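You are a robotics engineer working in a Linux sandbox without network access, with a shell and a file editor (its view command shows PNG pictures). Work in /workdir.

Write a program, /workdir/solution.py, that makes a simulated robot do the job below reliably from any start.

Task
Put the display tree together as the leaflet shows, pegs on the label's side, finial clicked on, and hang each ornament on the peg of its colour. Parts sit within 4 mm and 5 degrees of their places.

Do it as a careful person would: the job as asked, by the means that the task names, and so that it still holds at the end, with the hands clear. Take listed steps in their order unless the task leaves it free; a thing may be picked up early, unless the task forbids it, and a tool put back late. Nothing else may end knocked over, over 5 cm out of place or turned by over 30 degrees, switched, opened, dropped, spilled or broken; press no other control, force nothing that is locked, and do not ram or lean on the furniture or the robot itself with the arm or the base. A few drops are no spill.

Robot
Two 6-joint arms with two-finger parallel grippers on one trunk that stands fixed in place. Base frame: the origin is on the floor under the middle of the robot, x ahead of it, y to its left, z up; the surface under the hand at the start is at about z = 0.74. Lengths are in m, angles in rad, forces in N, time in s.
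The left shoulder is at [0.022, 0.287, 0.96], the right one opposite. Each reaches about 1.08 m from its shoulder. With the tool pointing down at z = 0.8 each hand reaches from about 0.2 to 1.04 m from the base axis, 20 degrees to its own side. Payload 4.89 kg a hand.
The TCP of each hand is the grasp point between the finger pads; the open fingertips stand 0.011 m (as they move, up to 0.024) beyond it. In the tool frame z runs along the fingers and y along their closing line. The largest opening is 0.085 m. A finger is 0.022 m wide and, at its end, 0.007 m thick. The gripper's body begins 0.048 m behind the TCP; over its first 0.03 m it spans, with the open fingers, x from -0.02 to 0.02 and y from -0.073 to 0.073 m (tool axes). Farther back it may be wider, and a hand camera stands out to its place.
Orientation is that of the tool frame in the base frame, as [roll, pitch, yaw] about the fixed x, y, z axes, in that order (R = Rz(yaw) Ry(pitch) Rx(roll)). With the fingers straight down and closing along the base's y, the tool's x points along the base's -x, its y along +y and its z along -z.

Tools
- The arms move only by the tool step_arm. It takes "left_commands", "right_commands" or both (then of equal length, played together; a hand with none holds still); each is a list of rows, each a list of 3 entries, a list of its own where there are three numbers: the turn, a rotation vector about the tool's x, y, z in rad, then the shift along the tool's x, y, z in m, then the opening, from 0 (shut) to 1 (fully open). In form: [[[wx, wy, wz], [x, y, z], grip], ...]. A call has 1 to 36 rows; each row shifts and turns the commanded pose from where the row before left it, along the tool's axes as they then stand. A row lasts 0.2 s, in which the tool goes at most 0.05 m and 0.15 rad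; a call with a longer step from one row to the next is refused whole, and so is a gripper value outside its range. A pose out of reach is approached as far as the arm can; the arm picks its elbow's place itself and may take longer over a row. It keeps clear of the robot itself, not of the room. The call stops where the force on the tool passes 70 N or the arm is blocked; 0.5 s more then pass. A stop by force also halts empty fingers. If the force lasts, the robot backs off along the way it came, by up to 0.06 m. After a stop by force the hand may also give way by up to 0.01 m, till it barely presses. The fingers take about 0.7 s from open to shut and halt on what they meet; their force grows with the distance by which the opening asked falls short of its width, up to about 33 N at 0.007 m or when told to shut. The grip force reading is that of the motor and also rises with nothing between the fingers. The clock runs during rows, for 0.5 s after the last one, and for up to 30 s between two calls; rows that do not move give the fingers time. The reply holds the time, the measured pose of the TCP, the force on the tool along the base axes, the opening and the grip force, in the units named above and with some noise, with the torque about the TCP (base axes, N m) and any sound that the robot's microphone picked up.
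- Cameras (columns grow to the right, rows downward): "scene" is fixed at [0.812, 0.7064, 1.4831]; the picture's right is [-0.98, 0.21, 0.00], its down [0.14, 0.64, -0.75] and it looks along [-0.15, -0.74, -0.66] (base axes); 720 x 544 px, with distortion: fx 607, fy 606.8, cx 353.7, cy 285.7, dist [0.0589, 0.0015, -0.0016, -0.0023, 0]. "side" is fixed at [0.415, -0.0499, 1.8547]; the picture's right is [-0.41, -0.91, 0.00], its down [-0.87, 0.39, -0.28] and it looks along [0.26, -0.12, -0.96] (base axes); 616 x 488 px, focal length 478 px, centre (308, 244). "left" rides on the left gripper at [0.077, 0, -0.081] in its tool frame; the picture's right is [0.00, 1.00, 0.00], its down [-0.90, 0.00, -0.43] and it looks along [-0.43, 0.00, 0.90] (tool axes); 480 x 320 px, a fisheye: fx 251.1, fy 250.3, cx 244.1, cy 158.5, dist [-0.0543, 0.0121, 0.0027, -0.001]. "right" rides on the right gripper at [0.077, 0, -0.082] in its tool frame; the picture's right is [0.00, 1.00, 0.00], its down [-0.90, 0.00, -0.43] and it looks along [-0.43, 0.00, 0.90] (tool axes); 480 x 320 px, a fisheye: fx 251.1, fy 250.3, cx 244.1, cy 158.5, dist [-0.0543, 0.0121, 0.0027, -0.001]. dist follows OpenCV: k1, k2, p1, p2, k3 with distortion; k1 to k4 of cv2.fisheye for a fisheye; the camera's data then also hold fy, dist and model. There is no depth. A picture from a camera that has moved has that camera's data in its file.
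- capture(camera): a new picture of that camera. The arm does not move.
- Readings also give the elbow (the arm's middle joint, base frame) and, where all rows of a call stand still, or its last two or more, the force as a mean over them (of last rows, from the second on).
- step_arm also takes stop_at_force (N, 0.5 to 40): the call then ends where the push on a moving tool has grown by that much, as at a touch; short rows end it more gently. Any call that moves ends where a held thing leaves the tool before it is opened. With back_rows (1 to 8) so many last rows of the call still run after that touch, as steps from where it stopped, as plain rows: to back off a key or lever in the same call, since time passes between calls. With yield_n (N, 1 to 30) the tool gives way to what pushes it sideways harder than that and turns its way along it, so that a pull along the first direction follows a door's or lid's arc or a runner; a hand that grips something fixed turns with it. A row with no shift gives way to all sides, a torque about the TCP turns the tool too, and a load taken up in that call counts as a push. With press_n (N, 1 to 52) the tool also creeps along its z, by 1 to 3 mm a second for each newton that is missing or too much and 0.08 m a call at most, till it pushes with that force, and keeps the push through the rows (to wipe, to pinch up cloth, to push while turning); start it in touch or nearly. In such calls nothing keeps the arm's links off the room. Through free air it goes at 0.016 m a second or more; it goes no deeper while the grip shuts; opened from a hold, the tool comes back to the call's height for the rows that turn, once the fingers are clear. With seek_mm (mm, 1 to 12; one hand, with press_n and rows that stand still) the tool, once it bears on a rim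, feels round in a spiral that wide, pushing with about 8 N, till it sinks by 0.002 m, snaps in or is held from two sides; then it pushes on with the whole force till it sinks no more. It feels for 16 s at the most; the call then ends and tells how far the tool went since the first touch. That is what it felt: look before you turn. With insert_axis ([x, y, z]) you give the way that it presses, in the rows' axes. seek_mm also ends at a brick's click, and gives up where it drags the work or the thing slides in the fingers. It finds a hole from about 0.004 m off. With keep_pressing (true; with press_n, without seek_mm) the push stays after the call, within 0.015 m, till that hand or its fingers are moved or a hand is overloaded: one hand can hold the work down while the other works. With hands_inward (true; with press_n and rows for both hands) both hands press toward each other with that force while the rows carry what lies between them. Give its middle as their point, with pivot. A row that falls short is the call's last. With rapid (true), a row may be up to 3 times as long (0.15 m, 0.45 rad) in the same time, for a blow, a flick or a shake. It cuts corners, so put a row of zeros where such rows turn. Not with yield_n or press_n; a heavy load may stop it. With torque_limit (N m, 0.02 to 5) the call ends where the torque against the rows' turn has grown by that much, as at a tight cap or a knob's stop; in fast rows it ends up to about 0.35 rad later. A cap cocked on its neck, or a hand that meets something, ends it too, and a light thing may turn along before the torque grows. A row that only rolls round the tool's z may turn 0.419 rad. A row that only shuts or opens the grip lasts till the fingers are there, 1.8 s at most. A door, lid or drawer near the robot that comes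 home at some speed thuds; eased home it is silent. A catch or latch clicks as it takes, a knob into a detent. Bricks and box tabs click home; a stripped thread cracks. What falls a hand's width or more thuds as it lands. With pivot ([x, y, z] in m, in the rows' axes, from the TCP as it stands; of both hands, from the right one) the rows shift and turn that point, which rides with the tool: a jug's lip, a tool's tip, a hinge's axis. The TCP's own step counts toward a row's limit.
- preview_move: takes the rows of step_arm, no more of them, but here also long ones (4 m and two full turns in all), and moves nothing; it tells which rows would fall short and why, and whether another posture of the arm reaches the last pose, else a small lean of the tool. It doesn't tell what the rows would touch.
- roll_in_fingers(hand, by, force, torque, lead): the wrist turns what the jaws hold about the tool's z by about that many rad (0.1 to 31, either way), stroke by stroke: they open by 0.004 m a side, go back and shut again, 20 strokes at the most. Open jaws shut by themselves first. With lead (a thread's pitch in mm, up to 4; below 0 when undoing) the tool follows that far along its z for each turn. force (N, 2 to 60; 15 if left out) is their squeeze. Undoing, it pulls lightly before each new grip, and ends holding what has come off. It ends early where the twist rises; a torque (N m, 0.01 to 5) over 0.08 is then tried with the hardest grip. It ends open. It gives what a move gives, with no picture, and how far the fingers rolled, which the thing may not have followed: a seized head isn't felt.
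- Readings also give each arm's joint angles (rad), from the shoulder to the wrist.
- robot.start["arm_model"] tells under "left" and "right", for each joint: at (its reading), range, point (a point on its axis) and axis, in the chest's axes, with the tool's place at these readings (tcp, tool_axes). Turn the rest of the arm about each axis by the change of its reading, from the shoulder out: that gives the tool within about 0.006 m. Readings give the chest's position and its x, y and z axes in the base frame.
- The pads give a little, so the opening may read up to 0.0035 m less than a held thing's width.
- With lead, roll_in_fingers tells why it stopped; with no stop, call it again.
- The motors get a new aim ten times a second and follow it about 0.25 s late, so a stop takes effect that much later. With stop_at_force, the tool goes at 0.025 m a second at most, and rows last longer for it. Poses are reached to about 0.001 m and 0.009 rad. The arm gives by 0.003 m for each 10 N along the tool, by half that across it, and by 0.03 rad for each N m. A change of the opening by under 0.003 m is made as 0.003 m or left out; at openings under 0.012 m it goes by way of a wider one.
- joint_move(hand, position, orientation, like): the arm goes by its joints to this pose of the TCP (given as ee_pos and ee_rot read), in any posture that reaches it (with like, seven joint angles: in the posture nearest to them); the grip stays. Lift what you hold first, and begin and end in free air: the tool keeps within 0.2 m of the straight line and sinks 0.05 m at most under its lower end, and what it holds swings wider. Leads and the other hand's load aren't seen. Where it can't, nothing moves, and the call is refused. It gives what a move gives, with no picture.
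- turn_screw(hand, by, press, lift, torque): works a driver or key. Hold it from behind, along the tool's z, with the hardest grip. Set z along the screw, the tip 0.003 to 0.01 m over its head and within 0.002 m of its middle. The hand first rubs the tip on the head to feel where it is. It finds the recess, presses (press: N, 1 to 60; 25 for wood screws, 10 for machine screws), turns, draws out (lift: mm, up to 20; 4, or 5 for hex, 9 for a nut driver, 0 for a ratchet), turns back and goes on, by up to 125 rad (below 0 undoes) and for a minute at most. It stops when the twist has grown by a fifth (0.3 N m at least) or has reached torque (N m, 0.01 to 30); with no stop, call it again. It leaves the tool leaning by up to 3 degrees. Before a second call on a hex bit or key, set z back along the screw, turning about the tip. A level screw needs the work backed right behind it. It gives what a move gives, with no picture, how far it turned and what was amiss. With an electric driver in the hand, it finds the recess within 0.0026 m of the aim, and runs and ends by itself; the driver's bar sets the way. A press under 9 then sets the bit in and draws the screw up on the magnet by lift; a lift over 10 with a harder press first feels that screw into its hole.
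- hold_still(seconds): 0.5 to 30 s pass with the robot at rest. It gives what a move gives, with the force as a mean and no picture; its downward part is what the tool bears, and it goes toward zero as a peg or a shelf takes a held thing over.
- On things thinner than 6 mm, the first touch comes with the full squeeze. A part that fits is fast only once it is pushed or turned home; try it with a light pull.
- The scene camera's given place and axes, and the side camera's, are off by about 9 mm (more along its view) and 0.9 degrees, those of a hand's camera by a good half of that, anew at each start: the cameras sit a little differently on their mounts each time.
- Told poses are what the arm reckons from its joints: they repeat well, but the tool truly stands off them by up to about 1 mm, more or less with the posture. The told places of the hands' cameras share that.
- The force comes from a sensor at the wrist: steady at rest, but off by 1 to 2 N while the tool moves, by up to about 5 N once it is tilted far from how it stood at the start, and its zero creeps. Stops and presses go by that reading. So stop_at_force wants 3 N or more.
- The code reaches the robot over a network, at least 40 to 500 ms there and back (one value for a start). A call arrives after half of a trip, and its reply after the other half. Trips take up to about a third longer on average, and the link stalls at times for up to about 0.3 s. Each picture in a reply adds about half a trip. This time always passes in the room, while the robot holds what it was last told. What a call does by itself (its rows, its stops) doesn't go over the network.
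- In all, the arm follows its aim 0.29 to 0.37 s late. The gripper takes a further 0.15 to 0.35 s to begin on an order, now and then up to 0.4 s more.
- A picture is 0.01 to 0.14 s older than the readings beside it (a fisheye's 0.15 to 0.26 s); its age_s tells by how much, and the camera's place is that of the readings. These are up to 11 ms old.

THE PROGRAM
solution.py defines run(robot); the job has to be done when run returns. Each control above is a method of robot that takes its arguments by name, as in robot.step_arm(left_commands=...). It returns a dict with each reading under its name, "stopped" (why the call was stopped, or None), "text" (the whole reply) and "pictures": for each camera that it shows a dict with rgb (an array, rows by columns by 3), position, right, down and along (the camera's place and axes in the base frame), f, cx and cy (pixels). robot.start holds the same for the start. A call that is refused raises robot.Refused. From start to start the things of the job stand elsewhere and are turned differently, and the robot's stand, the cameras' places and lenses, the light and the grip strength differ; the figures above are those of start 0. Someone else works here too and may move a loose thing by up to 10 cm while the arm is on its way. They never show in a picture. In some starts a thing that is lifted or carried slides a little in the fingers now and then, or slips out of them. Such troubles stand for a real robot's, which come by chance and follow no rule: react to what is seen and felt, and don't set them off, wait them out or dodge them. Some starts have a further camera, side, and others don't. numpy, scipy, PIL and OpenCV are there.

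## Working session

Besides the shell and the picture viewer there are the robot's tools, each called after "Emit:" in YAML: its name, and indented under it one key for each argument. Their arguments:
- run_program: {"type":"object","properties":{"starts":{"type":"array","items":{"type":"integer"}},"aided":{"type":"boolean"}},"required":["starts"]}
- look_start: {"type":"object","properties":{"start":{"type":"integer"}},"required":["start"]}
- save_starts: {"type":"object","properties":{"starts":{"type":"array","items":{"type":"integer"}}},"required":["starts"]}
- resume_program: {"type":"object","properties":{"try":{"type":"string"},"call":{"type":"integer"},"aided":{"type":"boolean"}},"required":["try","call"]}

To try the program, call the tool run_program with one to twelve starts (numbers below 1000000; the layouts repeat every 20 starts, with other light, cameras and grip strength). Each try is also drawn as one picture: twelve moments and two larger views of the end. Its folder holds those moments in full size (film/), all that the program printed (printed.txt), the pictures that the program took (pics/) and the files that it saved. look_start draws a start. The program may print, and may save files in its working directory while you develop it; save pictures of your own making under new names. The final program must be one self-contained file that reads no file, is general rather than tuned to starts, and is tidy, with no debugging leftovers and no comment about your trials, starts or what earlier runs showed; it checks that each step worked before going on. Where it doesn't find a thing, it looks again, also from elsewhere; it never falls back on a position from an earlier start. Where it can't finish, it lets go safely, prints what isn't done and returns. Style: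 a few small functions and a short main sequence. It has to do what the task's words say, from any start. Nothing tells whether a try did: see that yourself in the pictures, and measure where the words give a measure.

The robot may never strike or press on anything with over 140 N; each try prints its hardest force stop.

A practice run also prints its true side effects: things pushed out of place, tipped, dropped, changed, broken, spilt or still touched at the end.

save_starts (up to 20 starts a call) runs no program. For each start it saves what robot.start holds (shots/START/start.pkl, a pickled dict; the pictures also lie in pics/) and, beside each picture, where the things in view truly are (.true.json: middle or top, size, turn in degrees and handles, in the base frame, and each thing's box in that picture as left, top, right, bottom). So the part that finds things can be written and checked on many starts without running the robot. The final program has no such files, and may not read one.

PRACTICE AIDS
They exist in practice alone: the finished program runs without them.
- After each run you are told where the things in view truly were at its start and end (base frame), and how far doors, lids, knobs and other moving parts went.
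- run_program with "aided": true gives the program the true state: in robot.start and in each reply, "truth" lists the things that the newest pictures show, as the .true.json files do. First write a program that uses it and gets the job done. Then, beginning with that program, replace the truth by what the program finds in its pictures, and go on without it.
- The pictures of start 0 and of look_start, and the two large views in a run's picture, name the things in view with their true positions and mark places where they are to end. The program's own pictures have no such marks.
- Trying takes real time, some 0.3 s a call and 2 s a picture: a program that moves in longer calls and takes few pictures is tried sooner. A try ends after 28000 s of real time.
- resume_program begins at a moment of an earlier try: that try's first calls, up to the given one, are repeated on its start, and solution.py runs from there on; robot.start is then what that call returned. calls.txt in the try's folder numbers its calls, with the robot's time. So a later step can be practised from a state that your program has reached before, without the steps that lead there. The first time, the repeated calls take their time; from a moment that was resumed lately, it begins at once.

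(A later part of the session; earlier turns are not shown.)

```bash
cd /workdir && for r in 43 58; do grep -v '^ *spot' runs/029_start$r/log.txt | awk '/== click_finial/{c++} c' | grep "fit v.*finial\|TUMBLED\|!!\|== step" | sed -e 's/^ *//' -e 's/\.0\b//g' -e 's/moved ([^)]*) //' -e 's/ z \[.*//' | sed -n 6,36p | cut -c1-130; echo; done
```

```text
fit v91 finial [717.9 139.1 787.8|-0.2 -0.1 -0] q 0.80 TRUE [0.718, 0.14, 0.787] yaw -27 tilt 0
== step finial
fit v93 finial [719.5 142.3 759|-0 0 0] q 0.60 TRUE [0.72, 0.143, 0.759] yaw 14 tilt 87
fit v94 finial [720.2 140.7 758.5|-0 -0 -0] q 0.62 TRUE [0.72, 0.143, 0.759] yaw 14 tilt 87
TUMBLED finial [720.2 140.6 757.7|-75 87.2 -1.6] [ 0.28 -0.96  0.05] TRUE [0.72, 0.143, 0.759] yaw 14 tilt 87
fit v95 finial [720.8 141.6 757.9|-75.1 87.3 -1] q 0.95 TRUE [0.72, 0.143, 0.759] yaw 14 tilt 87
fit v96 finial [720.8 141.3 757.9|-75.1 87.4 -1] q 0.90 TRUE [0.72, 0.143, 0.759] yaw 14 tilt 87
fit v97 finial [662 225 758.9|-0 -0 -0] q 0.54 TRUE [0.662, 0.228, 0.759] yaw 178 tilt 87
fit v98 finial [661.5 223.1 758.1|-0 0 -0] q 0.43 TRUE [0.662, 0.228, 0.759] yaw 178 tilt 87
fit v99 finial [661.3 221.1 758.1|-0 0 -0] q 0.32 TRUE [0.662, 0.228, 0.759] yaw 178 tilt 87
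!! the finial is no longer there
fit v100 finial [661.6 225.2 758.9|-0 -0 -0] q 0.53 TRUE [0.662, 0.228, 0.759] yaw 178 tilt 87
fit v101 finial [662.2 223.3 759|-0 -0 -0] q 0.45 TRUE [0.662, 0.228, 0.759] yaw 178 tilt 87
fit v102 finial [662.5 223.4 758.9|-0 -0 -0] q 0.35 TRUE [0.662, 0.228, 0.759] yaw 178 tilt 87
!! the finial is no longer there
fit v103 finial [661.4 225.2 758.9|-0 -0 -0] q 0.56 TRUE [0.662, 0.228, 0.759] yaw 178 tilt 87
fit v104 finial [661.5 223.5 759.2|-0 -0 -0] q 0.39 TRUE [0.662, 0.228, 0.759] yaw 178 tilt 87
!! the finial is no longer there
fit v109 finial [661.7 225.5 759|0 -0 -0] q 0.51 TRUE [0.662, 0.228, 0.759] yaw 178 tilt 87
fit v110 finial [661.8 223.7 758.9|0 -0 -0] q 0.43 TRUE [0.662, 0.228, 0.759] yaw 178 tilt 87
fit v111 finial [662 223.3 759|0 -0 -0] q 0.31 TRUE [0.662, 0.228, 0.759] yaw 178 tilt 87
!! the finial is no longer there
fit v112 finial [661.4 225.9 758.9|-0 -0 -0] q 0.56 TRUE [0.662, 0.228, 0.759] yaw 178 tilt 87
fit v113 finial [661.8 228.2 758.2|-0 -0 0] q 0.46 TRUE [0.662, 0.228, 0.759] yaw 178 tilt 87
TUMBLED finial [661.9 229.2 757.7|74.9 87.1 -9.3] [0.1  0.99 0.05] TRUE [0.662, 0.228, 0.759] yaw 178 tilt 87
fit v114 finial [662.4 230 758.6|73.1 87.5 -11.7] q 0.68 TRUE [0.662, 0.228, 0.759] yaw 178 tilt 87
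fit v115 finial [662 228.7 758.6|72.7 87.6 -12] q 0.65 TRUE [0.662, 0.228, 0.759] yaw 178 tilt 87
fit v116 finial [717.4 138.6 788.3|-89.9 0.2 0.2] q 0.82 TRUE [0.718, 0.139, 0.788] yaw -30 tilt 5
fit v116 finial [717.5 138.6 788.5|-89.9 0.2 0.2] q 0.83 TRUE [0.718, 0.139, 0.788] yaw -30 tilt 5
== step finial
fit v118 finial [718 148.5 758.9|-0 -0 -0] q 0.60 TRUE [0.72, 0.149, 0.759] yaw -1 tilt 87

fit v84 finial [750.1 77.1 788|-14.7 0.2 -0.2] q 0.77 TRUE [0.75, 0.077, 0.786] yaw 73 tilt 0
== step finial
fit v86 finial [737.2 33.2 759|-0 -0 0] q 0.45 TRUE [0.737, 0.036, 0.759] yaw -45 tilt 107
fit v87 finial [736.9 37.8 759.2|-0 0 0.1] q 0.69 TRUE [0.737, 0.036, 0.759] yaw -45 tilt 107
fit v88 finial [737 37.5 759.2|-0 0 0] q 0.63 TRUE [0.737, 0.036, 0.759] yaw -45 tilt 107
fit v89 finial [750.6 77.3 788.7|0.5 0.1 0] q 0.01 TRUE [0.751, 0.075, 0.789] yaw -25 tilt 103
fit v89 finial [750.7 75.6 788.7|0.5 0.1 0] q 0.38 TRUE [0.751, 0.075, 0.789] yaw -25 tilt 103
== step finial
fit v91 finial [744.9 0.5 758.6|0 -0 -0] q 0.58 TRUE [0.743, -0.001, 0.762] yaw 15 tilt 56
fit v92 finial [742.4 0.7 759.3|0 0 0] q 0.71 TRUE [0.743, -0.001, 0.762] yaw 15 tilt 56
fit v93 finial [743.2 0.5 760.3|0 0 -0] q 0.60 TRUE [0.743, -0.001, 0.762] yaw 15 tilt 56
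fit v94 finial [743.8 -6.3 758.9|-0 -0 -0] q 0.61 TRUE [0.743, -0.001, 0.762] yaw 15 tilt 56
fit v95 finial [742.4 0.7 759.4|-0 0 0.1] q 0.70 TRUE [0.743, -0.001, 0.762] yaw 15 tilt 56
fit v96 finial [742.4 0.4 760.4|-0 0 0.1] q 0.62 TRUE [0.743, -0.001, 0.762] yaw 15 tilt 56
fit v97 finial [750.9 76.7 788.6|-0.1 -0.2 0.1] q 0.60 TRUE [0.751, 0.076, 0.79] yaw 15 tilt 57
fit v97 finial [750.9 76.6 788.7|-0.1 -0.2 0.1] q 0.60 TRUE [0.751, 0.076, 0.79] yaw 15 tilt 57
== step finial
fit v99 finial [764.9 216.3 758.9|0 -0 0] q 0.89 TRUE [0.764, 0.216, 0.761] yaw 0 tilt 0
fit v100 finial [763.8 215.4 761.9|0 0 0] q 0.93 TRUE [0.764, 0.216, 0.761] yaw 0 tilt 0
fit v101 finial [764 215.1 762.7|0 -0 0] q 0.98 TRUE [0.764, 0.216, 0.761] yaw 0 tilt 0
fit v102 finial [751.3 76.3 788.4|0.1 -0.1 0.1] q 0.76 TRUE [0.752, 0.077, 0.786] yaw 0 tilt 0
fit v102 finial [751.3 76.3 788.3|0.1 -0.1 0.1] q 0.76 TRUE [0.752, 0.077, 0.786] yaw 0 tilt 0
fit v104 finial [711.8 76.8 759.2|0 -0 0] q 0.65 TRUE [0.71, 0.077, 0.759] yaw -126 tilt 87
fit v105 finial [710.8 75.9 760.6|0 0 -0] q 0.66 TRUE [0.71, 0.077, 0.759] yaw -126 tilt 87
TUMBLED finial [711 75.7 760.1|-29.6 87.2 8.1] [ 0.79 -0.61  0.05] TRUE [0.71, 0.077, 0.759] yaw -126 tilt 87
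fit v106 finial [710.4 76.5 760.7|-30.1 87 8.2] q 0.91 TRUE [0.71, 0.077, 0.759] yaw -126 tilt 87
fit v107 finial [710.5 76.5 760.1|-29.8 87.1 8.9] q 0.83 TRUE [0.71, 0.077, 0.759] yaw -126 tilt 87
fit v108 finial [701.8 207.7 758.9|0 -0 0] q 0.49 TRUE [0.701, 0.211, 0.759] yaw 4 tilt 87
fit v109 finial [700.7 206.6 759.6|0 0 -0] q 0.41 TRUE [0.701, 0.211, 0.759] yaw 4 tilt 87
fit v110 finial [700.8 206.2 759.7|0 0 -0] q 0.25 TRUE [0.701, 0.211, 0.759] yaw 4 tilt 87
!! the finial is no longer there
```

```bash
cd /workdir; wc -l src/*.py; cat src/p3.py
```

```text
  403 src/p1.py
  162 src/p2.py
  649 src/p3.py
 1214 total


# ---------------------------------------------------------------- finding

HIGH = 1.05
GAPE = 0.01
FLAT = (3, 3, 0.3, 0.2, 0.2, 2)
LOOKOUTS = dict(left=[(0.58, 0.22), (0.76, 0.18), (0.84, -0.04), (0.60, -0.04)], right=[(0.74, -0.32), (0.55, -0.32)])
LEAST_SCORE = {'foot': 0.14, 'mast': 0.1, 'long arm': 0.2, 'short arm': 0.2, 'finial': 0.4,
               'leaflet': 0.1, 'stick tray': 0.08, 'ornament tray': 0.08}


def overhead(hand, x, y):
    """Takes the hand to where its camera looks down on a place."""
    x, y, hand.grip = max(x, 0.45), max(y, hand.fence + 0.01), 1.
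    poses = [hand_at((x - 0.007 * tilt, y, HIGH), 0, tilt) for tilt in range(0, 41, 5)]
    hand.fly(next((T for T in poses if hand.reaches(T)), poses[-1]), HIGH)


def park(hand):
    home = hand_at((0.38, 0.42 * hand.side, HIGH + 0.08))
    if not near(hand.at, home, 0.02, 5):
        hand.fly(home, HIGH)


def colour_at(view, T):
    """The colour of the ornament at T."""
    rim = sample(view.rgb, view.pixels(carry(T, circle(0 * X, 21.5, 48)[:, :3] * MM))[None])
    hue, saturation, _ = cv2.cvtColor(rim, cv2.COLOR_RGB2HSV)[0].T
    hue = np.degrees(np.angle(saturation ** 2 @ np.exp(1j * np.radians(hue))))
    return min(HUES, key=lambda name: np.hypot(wrap(HUES[name] - hue), 100 * (SATURATIONS[name] - np.median(saturation))))


def sight(views, thing, place, span):
    """Looks for a lying thing within span of a place and keeps its pose. Returns whether it was there."""
    flat, others = shift(*place[:2], TABLE + thing.rest), []
    while len(others) < 4:
        T, score, view = best_of((*spot(view, thing, flat, span, thing.turns, others), view) for view in views)
        if score < LEAST_SCORE.get(thing.name, 0.3):
            break
        T = fit([view], thing, T, (3, 3, 2, 0.5, 0.5, 4))[0]
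        if thing.name not in HUES or colour_at(view, T) == thing.name:
            thing.pose = T
            return True
        others.append(T[:3, 3])
    return False


def find(hand, thing):
    """Looks down on the thing's last place, and failing that all over the table. Returns the picture."""
    places = [(*place, 0.2) for place in LOOKOUTS[hand.name] + [(0.72, -0.08), (0.55, -0.08)]]
    for x, y, span in places if thing.pose is None else [(*thing.pose[:2, 3], 0.15)] + places:
        overhead(hand, x, y)
        view = hand.look()
        if sight([view], thing, (x, y), span):
            return view
    raise Missed('the %s is not to be seen' % thing.name)


def survey(hand, things):
    """Learns where the hand's camera sits and where the things on its side of the table lie."""
    shots = []
    for place in LOOKOUTS[hand.name]:
        overhead(hand, *place)
        shots.append((hand.picture(), hand.at))
    hand.camera = find_camera([picture for picture, _ in shots], hand.at)
    views = [View(*shot, hand.width, hand.camera) for shot in shots]
    names = ['stick tray', 'foot', *STICKS, 'finial'] if hand.side > 0 else ['ornament tray', 'leaflet', *HUES]
    for name in names:
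        x, y = np.mean(LOOKOUTS[hand.name], 0) + (0.33 if name == 'leaflet' else 0.05, -0.03)
        if not sight(views, things[name], (x, y), 0.17 if name == 'leaflet' else 0.28):
            find(hand, things[name])
    if hand.side < 0:
        hand.fence = things['ornament tray'].pose[1, 3] - 0.07


def look_at(hand, point, distance, bearing, tilt):
    """Takes a picture of a point toward the bearing, or as nearly so as the hand reaches."""
    leans = [hand_at((0, 0, 0), share * bearing, tilt) for share in np.linspace(1, 0, 10)]
    poses = [pose(point - carry(T @ hand.camera, distance * Z)) @ T for T in leans]
    hand.fly(next(filter(hand.reaches, poses), poses[0]), HIGH)
    return hand.look()


def label_shows(view, T):
    """Whether the long side toward T's -y is brighter in its middle than at its ends."""
    middle, ends = (np.median(sample(view.rgb, view.pixels(carry(T, slab(*box, 2) * MM))[None]))
                    for box in (((-45, -60, -20), (45, -60, -10)), ((62, -60, -20), (72, -60, -10))))
    return middle > 1.35 * ends


def find_foot(hand, things):
    """Finds the foot, with its label toward its -y; what is on the tree goes with it."""
    foot, before = copy(things['foot']), things['foot'].pose
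    find(hand, foot)
    bearing = wrap(2 * (heading(foot.pose) + 90 + 35 * hand.side)) / 2 - 35 * hand.side
    foot.pose = shift(*foot.pose[:2, 3], TABLE + foot.rest) @ turn(Z, bearing - 90)
    view = look_at(hand, carry(foot.pose, -0.03 * Y), 0.3, np.clip(bearing * hand.side, -90, 30) * hand.side, 15)
    confirm([view], foot, FLAT)
    things['foot'].pose = foot.pose @ turn(Z, 0 if label_shows(view, foot.pose) else 180)
    for thing in things.values():
        if thing.mounted and not near(before, things['foot'].pose, 4 * MM, 3):
            thing.pose = things['foot'].pose @ inv(before) @ thing.pose


# ---------------------------------------------------------------- taking and letting go

HAND_CORNERS = np.array([(102, 0, -70), (-55, 0, -75)]) * MM
SLIDES = np.array([shift(x * MM, 0, z * MM + 0.01) @ turn(Y, a) @ shift(z=-0.01)
                   for x, z, a in sorted(itertools.product(np.arange(-18, 19, 1.5), repeat=3), key=norm)])


def girth(thing, G):
    """The thing's width in the fingers with the grasp G; an ornament may also be taken from rim to ring."""
    return thing.width + 19 * MM * (thing.name in HUES and abs(G[0, 1]) > 0.9)


def handy(hand, T):
    """Whether the hand reaches T with its fingers closing level and its camera and body clear of the table."""
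    return abs(T[2, 1]) < 0.25 and carry(T, HAND_CORNERS)[:, 2].min() > TABLE + 0.01 and hand.reaches(T)


def best_grasp(hand, things, thing, grasps):
    """Of the grasps, given with their drawbacks, the one that is within reach and has most room."""
    points = obstacles(things, thing)
    points = points[norm(points - thing.pose[:3, 3], axis=1) < 0.45]
    tall = points[:, 2] > max(thing.pose[2, 3], TABLE + 0.02)
    best, most = None, -np.inf
    for G, drawback in grasps:
        T = thing.pose @ G
        drawback = MM * (drawback + 4 * sum(abs(T[:3, 1] @ across) > 0.9 for across in thing.blocked))
        if 6 * MM - drawback > most and handy(hand, T):
            gaps = np.min([room(points, shift(z=z) @ T, girth(thing, G) + GAPE) for z in (0, 0.04, 0.08, 0.12)], axis=0)
            if gaps[tall].min(initial=1) > 3 * MM and gaps.min(initial=6 * MM) - drawback > most:
                best, most = G, gaps.min(initial=6 * MM) - drawback
    need(best is not None, 'the %s is out of reach' % thing.name)
    return best


def in_tray(tray, thing):
    return np.all(np.abs(carry(inv(tray.pose), thing.pose[:3, 3])[:2]) < tray.body.max(0)[:2])


def socket_shows(view, T):
    """Whether the finial at T has a dark spot on top."""
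    light = sample(view.lab, view.pixels(carry(T, slab((-8, -8, 14), (8, 8, 14), 1) * MM))[None])[0, :, 0]
    return np.percentile(light, 6) < 0.35 * np.median(light)


def tumbled(views, thing, T, quality):
    """A better pose than T, if any, for a thing that is propped up or a finial that lies on its head or side."""
    if thing.name == 'finial' and socket_shows(views[-1], T):
        return T @ turn(X, 180) @ shift(z=3 * MM)
    if quality > 0.75:
        return None
    if thing.name == 'finial':
        poses = [pose(T[:3, 3]) @ turn(Z, degrees) @ turn(Y, 87) for degrees in range(0, 360, 15)]
        T = best_of(fit(views, thing, P, (4, 4, 4, 8, 1, 0.1)) for P in poses)[0]
    else:
        T = refit(views, thing, shift(z=0.012) @ thing.pose, (6, 6, 9, 4, 6, 2))[0]
        T = refit(views, thing, T, (3, 3, 3, 3, 2, 1))[0]
    T, better = fit(views[-1:], thing, T, (2, 2, 1, 0.5, 0.5, 0.5))
    return T if better > max(quality + 0.12, 0.55) else None


def close_in(hand, things, thing, grasps, far_view=None):
    """Takes the open fingers round the thing, by sight. Returns the grasp."""
    grasp = best_grasp(hand, things, thing, grasps)
    doubt = np.array((4, 4, 1.5, 1, 1, 3) if thing.name in STICKS else (4, 4, 4, 3, 3, 5 if thing.name in HUES else 0.1))
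    hand.grip = (girth(thing, grasp) + GAPE) / OPEN
    hand.fly(shift(z=0.06) @ thing.pose @ grasp, HIGH)
    view = hand.look()
    T, quality = refit([view], thing, thing.pose, doubt)
    other = far_view and tumbled([far_view, view], thing, T, quality)
    if other is not None:
        thing.pose = other
        return close_in(hand, things, thing, grasps)
    need(quality > 0.4, 'the %s is no longer there' % thing.name)
    thing.pose = T
    hand.touch(shift(z=0.015) @ thing.pose @ grasp)
    confirm([hand.look()], thing, doubt / 2, 0.4)
    hand.touch(thing.pose @ grasp)
    if not near(hand.at, thing.pose @ grasp, 4 * MM, 3):
        thing.blocked.append(hand.at[:3, 1])
        raise Missed('something is in the way of the %s' % thing.name)
    return grasp


def take(hand, things, thing, grasps):
    """Finds the thing and lifts it. Returns the grasp."""
    view = find(hand, thing)
    if thing.name in HUES:
        thing.pose = at_height(thing.pose, TABLE + (14 if in_tray(things['ornament tray'], thing) else 9) * MM)
    for other in things.values():
        if other.name in (*HUES, 'finial') and other is not thing and not other.mounted and near(other.pose, thing.pose, 0.2, 999):
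            sight([view], other, other.pose[:2, 3], 0.12)
    grasp = close_in(hand, things, thing, grasps, view)
    hand.fingers(0)
    need(abs(hand.width - girth(thing, grasp)) < 3.5 * MM, 'the fingers missed the %s' % thing.name)
    along_pads = untwist(inv(hand.at) @ thing.pose @ grasp) * [1, 0, 1, 0, 1, 0]
    hand.held, hand.hold, hand.span = thing, twist(along_pads) @ inv(grasp), hand.width
    hand.go(shift(z=0.04) @ hand.aim)
    return grasp


def fetch(hand, things, thing, good, spare):
    """Takes the thing with a good grasp; one that lies awkwardly is first laid in the clear with a spare one."""
    grasp = take(hand, things, thing, good + spare)
    if any(grasp is G for G, _ in spare):
        lay_aside(hand, things)
        take(hand, things, thing, good)


def check_hold(hand):
    """Sees how the held thing now sits in the fingers. Returns the picture.

    An arm can only slide along the pads; of the finial only the ball shows, which tells nothing of a turn.
    """
    thing, held = hand.held, hand.at @ hand.hold
    need(abs(hand.width - hand.span) < 3.5 * MM, 'the %s has slipped' % thing.name)
    view, across = hand.look(), 0.2 if thing.name in PEGS else 2
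    doubt = np.array([2, across, 2, across, 2, across])
    T, quality = fit([view], thing, held, doubt / 4)
    if thing.name == 'finial':
        slid, better = refit([view], thing, held, (4, 4, 1.5, 0.1, 0.1, 0.1))
    else:
        slid, better = search([view], thing, hand.at @ SLIDES @ hand.hold, doubt)
    if better > quality + 0.12:
        T, quality = slid, better
    need(quality > 0.35, 'the %s has moved in the fingers' % thing.name)
    hand.hold = inv(hand.at) @ T
    return view


def confirm(views, thing, doubt, least=0.3):
    T, quality = refit(views, thing, thing.pose, doubt)
    need(quality > least, 'the %s is no longer there' % thing.name)
    thing.pose = T


def let_go(hand, back=0.06):
    hand.held.pose = hand.at @ hand.hold
    hand.fingers(min(hand.span + 0.016, OPEN))
    hand.held = None
    hand.move(hand.aim @ shift(z=-back))


def bring(hand, things, T):
    """Carries the held thing to T, no higher than it must."""
    goal, points = T @ inv(hand.hold), obstacles(things, hand.held)
    for height in (0.81, 0.87, 0.93, 1.02):
        way = hand.way(raised(hand.aim, height), raised(goal, height))
        load = np.vstack([carry(tool @ hand.hold, hand.held.body) for tool in way])
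        gaps = [KDTree(points).query(load)[0].min(), load[:, 2].min() - TABLE] + [room(points, tool, hand.width).min() for tool in way]
        if min(gaps) > 0.02:
            break
    hand.fly(goal, height)


def lay_down(hand, things, T):
    bring(hand, things, shift(z=0.015) @ T)
    hand.touch(shift(z=-0.008) @ T @ inv(hand.hold), 4, 2 * MM)
    let_go(hand)


def ways_to_lie(hand):
    """The turns, with their drawbacks, that let the held thing be taken well; the finial may have to lie down before it can stand."""
    if hand.held.name != 'finial':
        return [(turn(Z, degrees), 5 * k) for k, degrees in enumerate([-90] if hand.held.name in STICKS else [180, 120, -120])]
    across = np.degrees(np.arctan2(hand.hold[1, 1], hand.hold[1, 0]))
    return [(turn(Z, -90 * k), 5 * k) for k in range(4)] + [(turn(X, -87) @ turn(Z, degrees - across), 99) for degrees in (0, 180)]


def lay_aside(hand, things):
    """Lays the held thing at the freest place in its tray where the hand has room."""
    thing, tray = hand.held, things['stick tray' if hand.side > 0 else 'ornament tray']
    points = obstacles(things, thing)
    others, options = KDTree(points[:, :2]), []
    for place, (R, drawback) in itertools.product(slab((-132, -80, 0), (132, 80, 0), 11) * MM, ways_to_lie(hand)):
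        T = at_height(pose(carry(tray.pose, place)), TABLE + thing.rest + 2 * MM) @ R
        gap = others.query(carry(T, thing.body)[:, :2])[0].min()
        options += [(drawback * MM - gap, T)] * int(gap > 4 * MM)
    for _, T in sorted(options, key=lambda option: option[0]):
        if handy(hand, T @ inv(hand.hold)) and room(points, T @ inv(hand.hold), hand.span + GAPE).min() > 3 * MM:
            return lay_down(hand, things, T)
    raise Missed('there is no place for the %s' % thing.name)


def recover(hand, things):
    """After a miss: puts what the hand still holds back where it lay, or notes where it fell, and rises."""
    hand.move(rest=4)
    if hand.held and hand.width > hand.span / 2:
        lay_down(hand, things, hand.held.pose)
    elif hand.held:
        hand.held.pose, hand.held = at_height(hand.at @ hand.hold, TABLE + hand.held.rest), None
    hand.fingers(max(hand.width, 0.045))
    hand.move(hand.aim @ shift(z=-0.03), shift(z=0.03) @ hand.aim @ shift(z=-0.03))


def seat(hand, T, force, slack):
    """Lowers the held thing to within slack of T; where it catches on the way, lifts it a little and tries beside."""
    for k in range(20):
        aside = turn(Z, 137.5 * k)[:2, 0] @ [1.2 * np.cross(hand.at[:3, 1], Z), 0.5 * hand.at[:3, 1]] * np.sqrt(k) * MM
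        height = (hand.at @ hand.hold - T)[2, 3]
        hand.settle(pose(aside + (height + 4 * MM * (k > 0)) * Z) @ T @ inv(hand.hold))
        free = hand.touch(pose(aside - 10 * MM * Z) @ T @ inv(hand.hold), force, 2 * MM)
        need(hand.width > hand.span - 3.5 * MM, 'the %s has slipped' % hand.held.name)
        need(not free, 'the %s meets nothing' % hand.held.name)
        if (hand.at @ hand.hold - T)[2, 3] < slack:
            return
    raise Missed('the %s does not go home' % hand.held.name)


# ---------------------------------------------------------------- the foot's way
< truncated lines 320-337 >
...2] @ [MM, 1j * MM])
    gaps = distance_transform_edt(free)[(rim.real / cell).astype(int), ((rim.imag + 0.7) / cell).astype(int)].min(-1) * cell
    outside = 100 * np.maximum(places.real - 0.9, 0) + 1e5 * np.maximum(edge + 0.07 - places.real, 0)
    nodes, edges = np.arange(gaps.size).reshape(gaps.shape), []
    for step in [(1, 0, 0), (0, 1, 0), (1, 1, 0), (1, -1, 0), (0, 0, 1)]:
        ends = np.roll(nodes, step, (0, 1, 2))
        gap = np.minimum(gaps, gaps.flat[ends]) - WOBBLE * step[2]
        cost = norm(np.multiply(step, (1, 1, 4))) * (1 + 30 * np.exp(-gap / 0.005) + outside)
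        edges.append(np.array([cost, nodes, ends])[:, np.abs(places - places.flat[ends]) < 0.02])
    cost, a, b = np.hstack(edges)
    costs, before = dijkstra(coo_matrix((cost, (a.astype(int), b.astype(int)))), False, nodes[36, 24, 0], True)
    way = [np.argmin(costs + (800 * np.abs(places - goal[:2, 3] @ [1, 1j]) + 5 * np.abs(wrap(headings))).ravel())]
    while before[way[0]] >= 0:
        way.insert(0, before[way[0]])
    return [shift(places.flat[k].real, places.flat[k].imag, goal[2, 3]) @ turn(Z, headings.flat[k]) for k in way]


def mast_side(hand, route):
    """The mast's pose in the foot with which the hand can follow the route farthest, and that part of the route."""
    def stretch(socket):
        tools = [T @ socket @ MAST_GRASP for T in route]
        fine = [hand.reaches(T) and -118 < np.degrees(np.arctan2(T[1, 2], T[0, 2])) < 45 for T in tools]
        return socket, route[:(fine + [False]).index(False)]
    socket, part = max((stretch(turn(Z, 90 * k) @ UPRIGHT) for k in range(4)), key=lambda option: len(option[1]))
    need(part, 'the foot is out of reach')
    return socket, part


def wobbled(route):
    """The route with small circles in its turns: the foot turns lightly only while it slides."""
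    path, phase = [], 0
    for a, b in zip(route, route[1:]):
        angle = wrap(heading(b) - heading(a))
        if abs(angle) < 1:
            path.append(b)
        for s in np.arange(1, 10) / 9 if abs(angle) >= 1 else ():
            phase += 30
            path.append(pose(WOBBLE * turn(Z, phase)[:3, 0]) @ a @ turn(Z, angle * s))
    return path + route[-1:]


# ---------------------------------------------------------------- the steps

WOBBLE = 0.01
UPRIGHT = shift(z=0.083) @ turn(Y, -90)
ARM_TOPS = {'long arm': 0.016, 'short arm': 0.106}
MAST_GRASP = hand_at((-0.043, 0, 0.017), 180, 45, 180)
ARM_GRASP = hand_at((-0.027, 0, 0.0105), 0, 45, 180)


def stick_grasps(good, middle):
    """The good grasp, and as spare ones a steeper one and both turned round about the middle."""
    steep = shift(z=1.5 * MM) @ good @ turn(Y, -15) @ turn(Z, 180)
    round_about = shift(middle) @ turn(Z, 180) @ shift(-middle)
    return [(good, 0)], [(round_about @ good, 10), (steep, 11), (round_about @ steep, 11)]


def finial_grasps():
    """Good ones, from any side with the camera on top, and spare ones for when it lies on its side or head."""
    def grasp(bearing, tilt, spin):
        return hand_at((0, 0, 0), bearing, tilt, spin) @ shift(z=-0.016)
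    leans = ((40, 0), (87, 0), (87, 180), (130, 0))
    return ([(grasp(bearing, 45, 180), abs(wrap(bearing + 90)) / 60) for bearing in range(-180, 180, 15)],
            [(grasp(bearing, tilt, spin), 5 + tilt / 8) for bearing in range(0, 360, 90) for tilt, spin in leans])


def ornament_grasps(hand, root):
    """Across the disc clear of the ring, or from rim to ring, with the fingertips just clear of what it lies on.

    The good ones have the camera over the ring, lean away from the ring, and let the hand reach the peg at `root`.
    """
    sides = [(aside + back, 0, -6) for back in (0, 180) for aside in range(-40, 41, 10)] + [(90, 9.5, -7.5), (-90, 9.5, -7.5)]
    good, spare = [], []
    for (aside, x, z), lean in itertools.product(sides, (12, 0, 24, -12, 36, -24)):
        G = hand_at(np.array([x, 0, z + 6 * np.sin(np.radians(abs(lean)))]) * MM, 180 + aside, lean)
        G = G @ shift(np.sign(lean) * 0.005, 0, -fingertip((48 + 2 * x) * MM))
        if abs(aside) <= 30 and lean >= 0 and hand.reaches(on_peg(root, 0.03, pitch_for(G)) @ G):
            good.append((G, abs(aside) / 20 + abs(lean - 10) / 16))
        else:
            spare.append((G, 3.5 + abs(lean) / 16 + x / 6))
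    return good, spare


def clear_finial(hand, things, finial):
    """Lays the finial in the stick tray if it stands where the foot has to go."""
    if not in_tray(things['stick tray'], finial):
        fetch(hand, things, finial, *finial_grasps())
        lay_aside(hand, things)
        find(hand, finial)


def stand_mast(hand, things, mast):
    foot = things['foot']
    find_foot(hand, things)
    socket = mast_side(hand, [foot.pose])[0]
    fetch(hand, things, mast, *stick_grasps(MAST_GRASP, -0.05))
    hand.fly(shift(z=0.1) @ foot.pose @ socket @ inv(hand.hold), 0.95)
    view, held = hand.look(), hand.at @ hand.hold
    T, quality = refit([view], Thing('butt', butt_outline), held, (6, 0.5, 0.3, 0.2, 0.2, 0.2))
    need(quality > 0.3 and near(T, held, 3 * MM, 2), 'the mast has slid in the fingers')
    confirm([view], foot, FLAT)
    hand.move(shift(z=0.028) @ foot.pose @ socket @ inv(hand.hold))
    seat(hand, foot.pose @ socket, 10, 8 * MM)
    let_go(hand, 0.08)
    mast.mounted = True


def move_foot(hand, things, foot):
    """Slides and turns the foot to the work place, by the mast."""
    mast = things['mast']
    for _ in range(6):
        find_foot(hand, things)
        route = foot_route(things)
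        if all(near(foot.pose, T, 0.025, 15) for T in route) and abs(heading(foot.pose)) < 9:
            return
        socket, route = mast_side(hand, route)
        hand.grip = 0.05 / OPEN
        hand.fly(foot.pose @ socket @ MAST_GRASP @ shift(z=-0.08), HIGH)
        confirm([hand.look()], foot, FLAT)
        need(hand.touch(foot.pose @ socket @ MAST_GRASP), 'something is in the way of the mast')
        hand.fingers(0)
        need(abs(hand.width - mast.width) < 3.5 * MM, 'the fingers missed the mast')
        hold = inv(foot.pose) @ shift(z=2 * MM) @ hand.at
        hand.move(*[T @ hold for T in [foot.pose] + wobbled(route)], step=8 * MM)
        hand.settle(shift(z=-2 * MM) @ hand.aim)
        foot.pose = at_height(hand.at @ inv(hold), foot.pose[2, 3])
        mast.pose = foot.pose @ socket
        hand.fingers(0.05)
        hand.move(hand.aim @ shift(z=-0.08))
    raise Missed('the foot does not get to its place')


def on_mast(hand, things, height):
    """Sees from two sides how the mast stands. Returns the pose of a part at that height on it, turned like the foot."""
    foot, mast = things['foot'], things['mast']
    hand.grip = 1.
    views = [look_at(hand, carry(foot.pose, 0.18 * Z), 0.17, bearing, 20) for bearing in (0, -90)]
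    confirm(views, foot, FLAT)
    leans = [foot.pose @ turn(X, a) @ turn(Y, b) @ UPRIGHT for a, b in itertools.product((-1.5, 0, 1.5), repeat=2)]
    mast.pose, quality = best_of(fit(views, mast, T, (0.5, 1.5, 1.5, 1, 0.7, 0.7)) for T in leans)
    need(quality > 0.3, 'the mast does not stand as it should')
    up = mast.pose[:3, 0]
    along = unit(np.cross(foot.pose[:3, 1], up))
    return pose(carry(mast.pose, height * X), np.column_stack([along, np.cross(up, along), up]))


def swing_round(hand, things):
    """Turns the held arm level over its tray, the way that the wrist can, till it is nearly in line with the foot."""
    x, y = things['stick tray'].pose[:2, 3]
    headings = np.linspace((heading(hand.at @ hand.hold) + 25) % 360 - 385, -330, 10)
    tools = [hand.drawn_in(shift(x, y + 0.05, 0.88) @ turn(Z, degrees) @ inv(hand.hold)) for degrees in headings]
    bring(hand, things, tools[0] @ hand.hold)
    hand.go(*tools[1:])


def mount_arm(hand, things, arm):
    if not arm.mounted:
        goal = on_mast(hand, things, ARM_TOPS[arm.name])
        over = goal @ shift(z=0.14 - ARM_TOPS[arm.name])
        fetch(hand, things, arm, *stick_grasps(ARM_GRASP, 0))
        swing_round(hand, things)
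        hand.fly(shift(z=0.012) @ over @ inv(hand.hold), 1.015)
        check_hold(hand)
        hand.move(over @ inv(hand.hold))
        seat(hand, goal, 7, 10 * MM)
        let_go(hand)
        arm.pose, arm.mounted = goal, True
    confirm([hand.look()], arm, (3, 3, 2, 2, 3, 3))


def on_peg(root, depth, pitch, drop=0.):
    """An ornament's pose with its ring at that depth on a peg and its face turned up by pitch."""
    return root @ shift(0, -depth, -drop) @ turn(X, 5.2 - pitch) @ pose(axes=np.column_stack([Z, -X, -Y])) @ pose(-RING)


def pitch_for(grasp):
    """How far to turn an ornament's face up for hanging it, so that the hand comes from above."""
    return np.clip(22 + np.degrees(np.arcsin(grasp[0, 2])), 5, 40)


def askew(things, arm):
    return apart(things['foot'].pose, arm.pose)[1]


def inspect(hand, things, arm):
    """Sees from the front how the arm rocks on the mast and which ornaments hang on it."""
    level = pose(arm.pose[:3, 3], things['foot'].pose[:3, :3])
    hand.grip = 1.
    views = [look_at(hand, carry(level, -0.02 * Z), 0.24, heading(level) + 90, tilt) for tilt in (10, 40)]
    confirm(views, things['foot'], FLAT)
    arm.pose = level
    confirm(views, arm, (2, 2, 1, 1, 3.5, 3))
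    for colour, x in PEGS[arm.name].items():
        ornament = things[colour]
        T, score = spot(views[-1], ornament, on_peg(arm.pose @ peg(x), 0.015, 0, 3.5 * MM), 0.012, range(-8, 9, 4))
        if score > 0.12 or ornament.mounted:
            ornament.pose, ornament.mounted = T if score > 0.12 else at_height(T, TABLE + ornament.rest), score > 0.12


def thread(hand, arm, tool, at_peg):
    """Slides the held ring over a peg and lowers it on to it; `tool` gives the hand's pose for a depth on the peg."""
    for drop in np.array([2, 4, 0, -2]) * MM:
        confirm([check_hold(hand)], arm, (3, 3, 1, 0.2, 1, 1))
        before = tool(0.04, drop)
        hand.settle(before)
        hand.touch(tool(0.015, drop), 3, 2 * MM)
        try:
            confirm([check_hold(hand)], arm, (2, 2, 1, 0.2, 3, 3))
            x, y, z = carry(inv(arm.pose @ at_peg) @ hand.at @ hand.hold, RING) / MM
            need(np.hypot(x, z) < 7 and -24 < y < 0, 'the ring is beside its peg')
            return hand.touch(tool(0.015, drop + 2.5 * MM), 3, 1 * MM)
        except Missed:
            hand.move(before, before @ shift(z=-0.01), step=0.01)
            confirm([hand.look()], arm, (2, 2, 1, 0.2, 3, 3))
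    raise Missed('the ring does not go on its peg')


def hang(hand, things, ornament):
    arm = next(things[name] for name in PEGS if ornament.name in PEGS[name])
    at_peg = peg(PEGS[arm.name][ornament.name])

    def tool(depth, drop=0.):
        return on_peg(arm.pose @ at_peg, depth, pitch, drop) @ inv(hand.hold)

    if not ornament.mounted:
        fetch(hand, things, ornament, *ornament_grasps(hand, arm.pose @ at_peg))
        pitch = pitch_for(inv(hand.hold))
        stage = np.array([arm.pose[0, 3], arm.pose[1, 3] - 0.19, 0.84])
        hand.go(at_height(hand.aim, 0.84), hand.rolled(stage, hand.aim[:3, 2], hand.wrist(hand.aim)[0]),
                hand.rolled(stage, 0.3 * Y - Z, hand.wrist(tool(0.05))[0]), tool(0.05))
        thread(hand, arm, tool, at_peg)
        let_go(hand, 0.08)
        ornament.mounted = True
    inspect(hand, things, arm)
    need(ornament.mounted, 'the %s ornament does not hang' % ornament.name)


def square_arm(hand, things, arm):
    """Sets the arm level and in line with the foot if it has swung within its play; the grasp lies between two pegs."""
    grasp = shift(min(PEGS[arm.name].values()) * MM + 0.06) @ ARM_GRASP
    if askew(things, arm) < 2.5:
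        return
    hand.grip = (arm.width + GAPE) / OPEN
    hand.fly(shift(z=0.03) @ arm.pose @ grasp, HIGH)
    confirm([hand.look()], arm, (3, 3, 2, 1, 2, 2))
    need(hand.touch(arm.pose @ grasp), 'something is in the way of the %s' % arm.name)
    hand.fingers(0)
    hand.touch(pose(arm.pose[:3, 3], things['foot'].pose[:3, :3]) @ inv(arm.pose) @ hand.aim, 8, 1 * MM)
    hand.fingers(arm.width + GAPE)
    hand.move(shift(z=0.03) @ hand.aim)
    confirm([hand.look()], arm, (2, 2, 1, 1, 3, 3))
    need(askew(things, arm) < 2.5, 'the %s is askew' % arm.name)


def click_finial(hand, things, finial):
    arm = things['short arm']
    fetch(hand, things, finial, *finial_grasps())
    upright = pose(axes=(hand_at((0, 0, 0), -90, 45, 180) @ hand.hold)[:3, :3])

    def tool(height, beside=0.):
        return shift(0, beside, height) @ pose(arm.pose[:3, 3] + 0.0174 * Z) @ upright @ inv(hand.hold)

    hand.fly(tool(0.025, 0.04), 1.02)
    confirm([check_hold(hand)], arm, (3, 3, 1, 1, 1, 2))
    hand.move(tool(0.02), step=0.02)
    seat(hand, tool(0.004) @ hand.hold, 4, 4 * MM)
    hand.touch(tool(-0.008), 28, 1 * MM)
    clicked = any(sound in hand.reply['text'] for sound in ('snap', 'click'))
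    hand.touch(tool(0.008), 3, 1 * MM)
    need(clicked or apart(hand.at, tool(0))[0] < 4 * MM, 'the finial does not click')
    hand.touch(tool(-0.004), 3, 1 * MM)
    let_go(hand)
    finial.mounted = True


def look_over(hand, things, arm):
    """Looks at the arm once more and hangs up what it lacks."""
    inspect(hand, things, arm)
    for colour in PEGS[arm.name]:
        if not things[colour].mounted:
            hang(hand, things, things[colour])


def attempt(step, hand, other, things, *more):
    """Does a step with the other hand out of the way, afresh after each miss. Returns whether it worked."""
    for tries in range(6):
        try:
            park(other)
            if tries == 3 and things['mast'].mounted:
                with suppress(Missed):
                    find_foot(hand, things)
            step(hand, things, *more)
            return True
        except (Missed, hand.robot.Refused) as miss:
            print('Trying again:', miss)
            try:
                recover(hand, things)
            except (Missed, hand.robot.Refused):
                hand.held = None
                hand.fingers(OPEN)
    return False


def run(robot):
    left, right, things = Hand(robot, 'left'), Hand(robot, 'right'), make_things()
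    steps = [(survey, right), (survey, left), (clear_finial, left, 'finial'), (stand_mast, left, 'mast'), (move_foot, left, 'foot')]
    for arm, colours in PEGS.items():
        steps += [(mount_arm, left, arm)] + [(hang, right, colour) for colour in colours] + [(square_arm, left, arm)]
    steps += [(click_finial, left, 'finial')] + [(look_over, right, arm) for arm in PEGS]
    for step, hand, *names in steps:
        worked = attempt(step, hand, left if hand is right else right, things, *map(things.get, names))
        if not worked and step in (survey, stand_mast, move_foot, mount_arm):
            break
    with suppress(Missed):
        park(left)
        park(right)
    missing = [name for name in (*STICKS, *HUES, 'finial') if not things[name].mounted]
    print('Not on the tree: ' + ', '.join(missing) if missing else 'The tree is done.')
```

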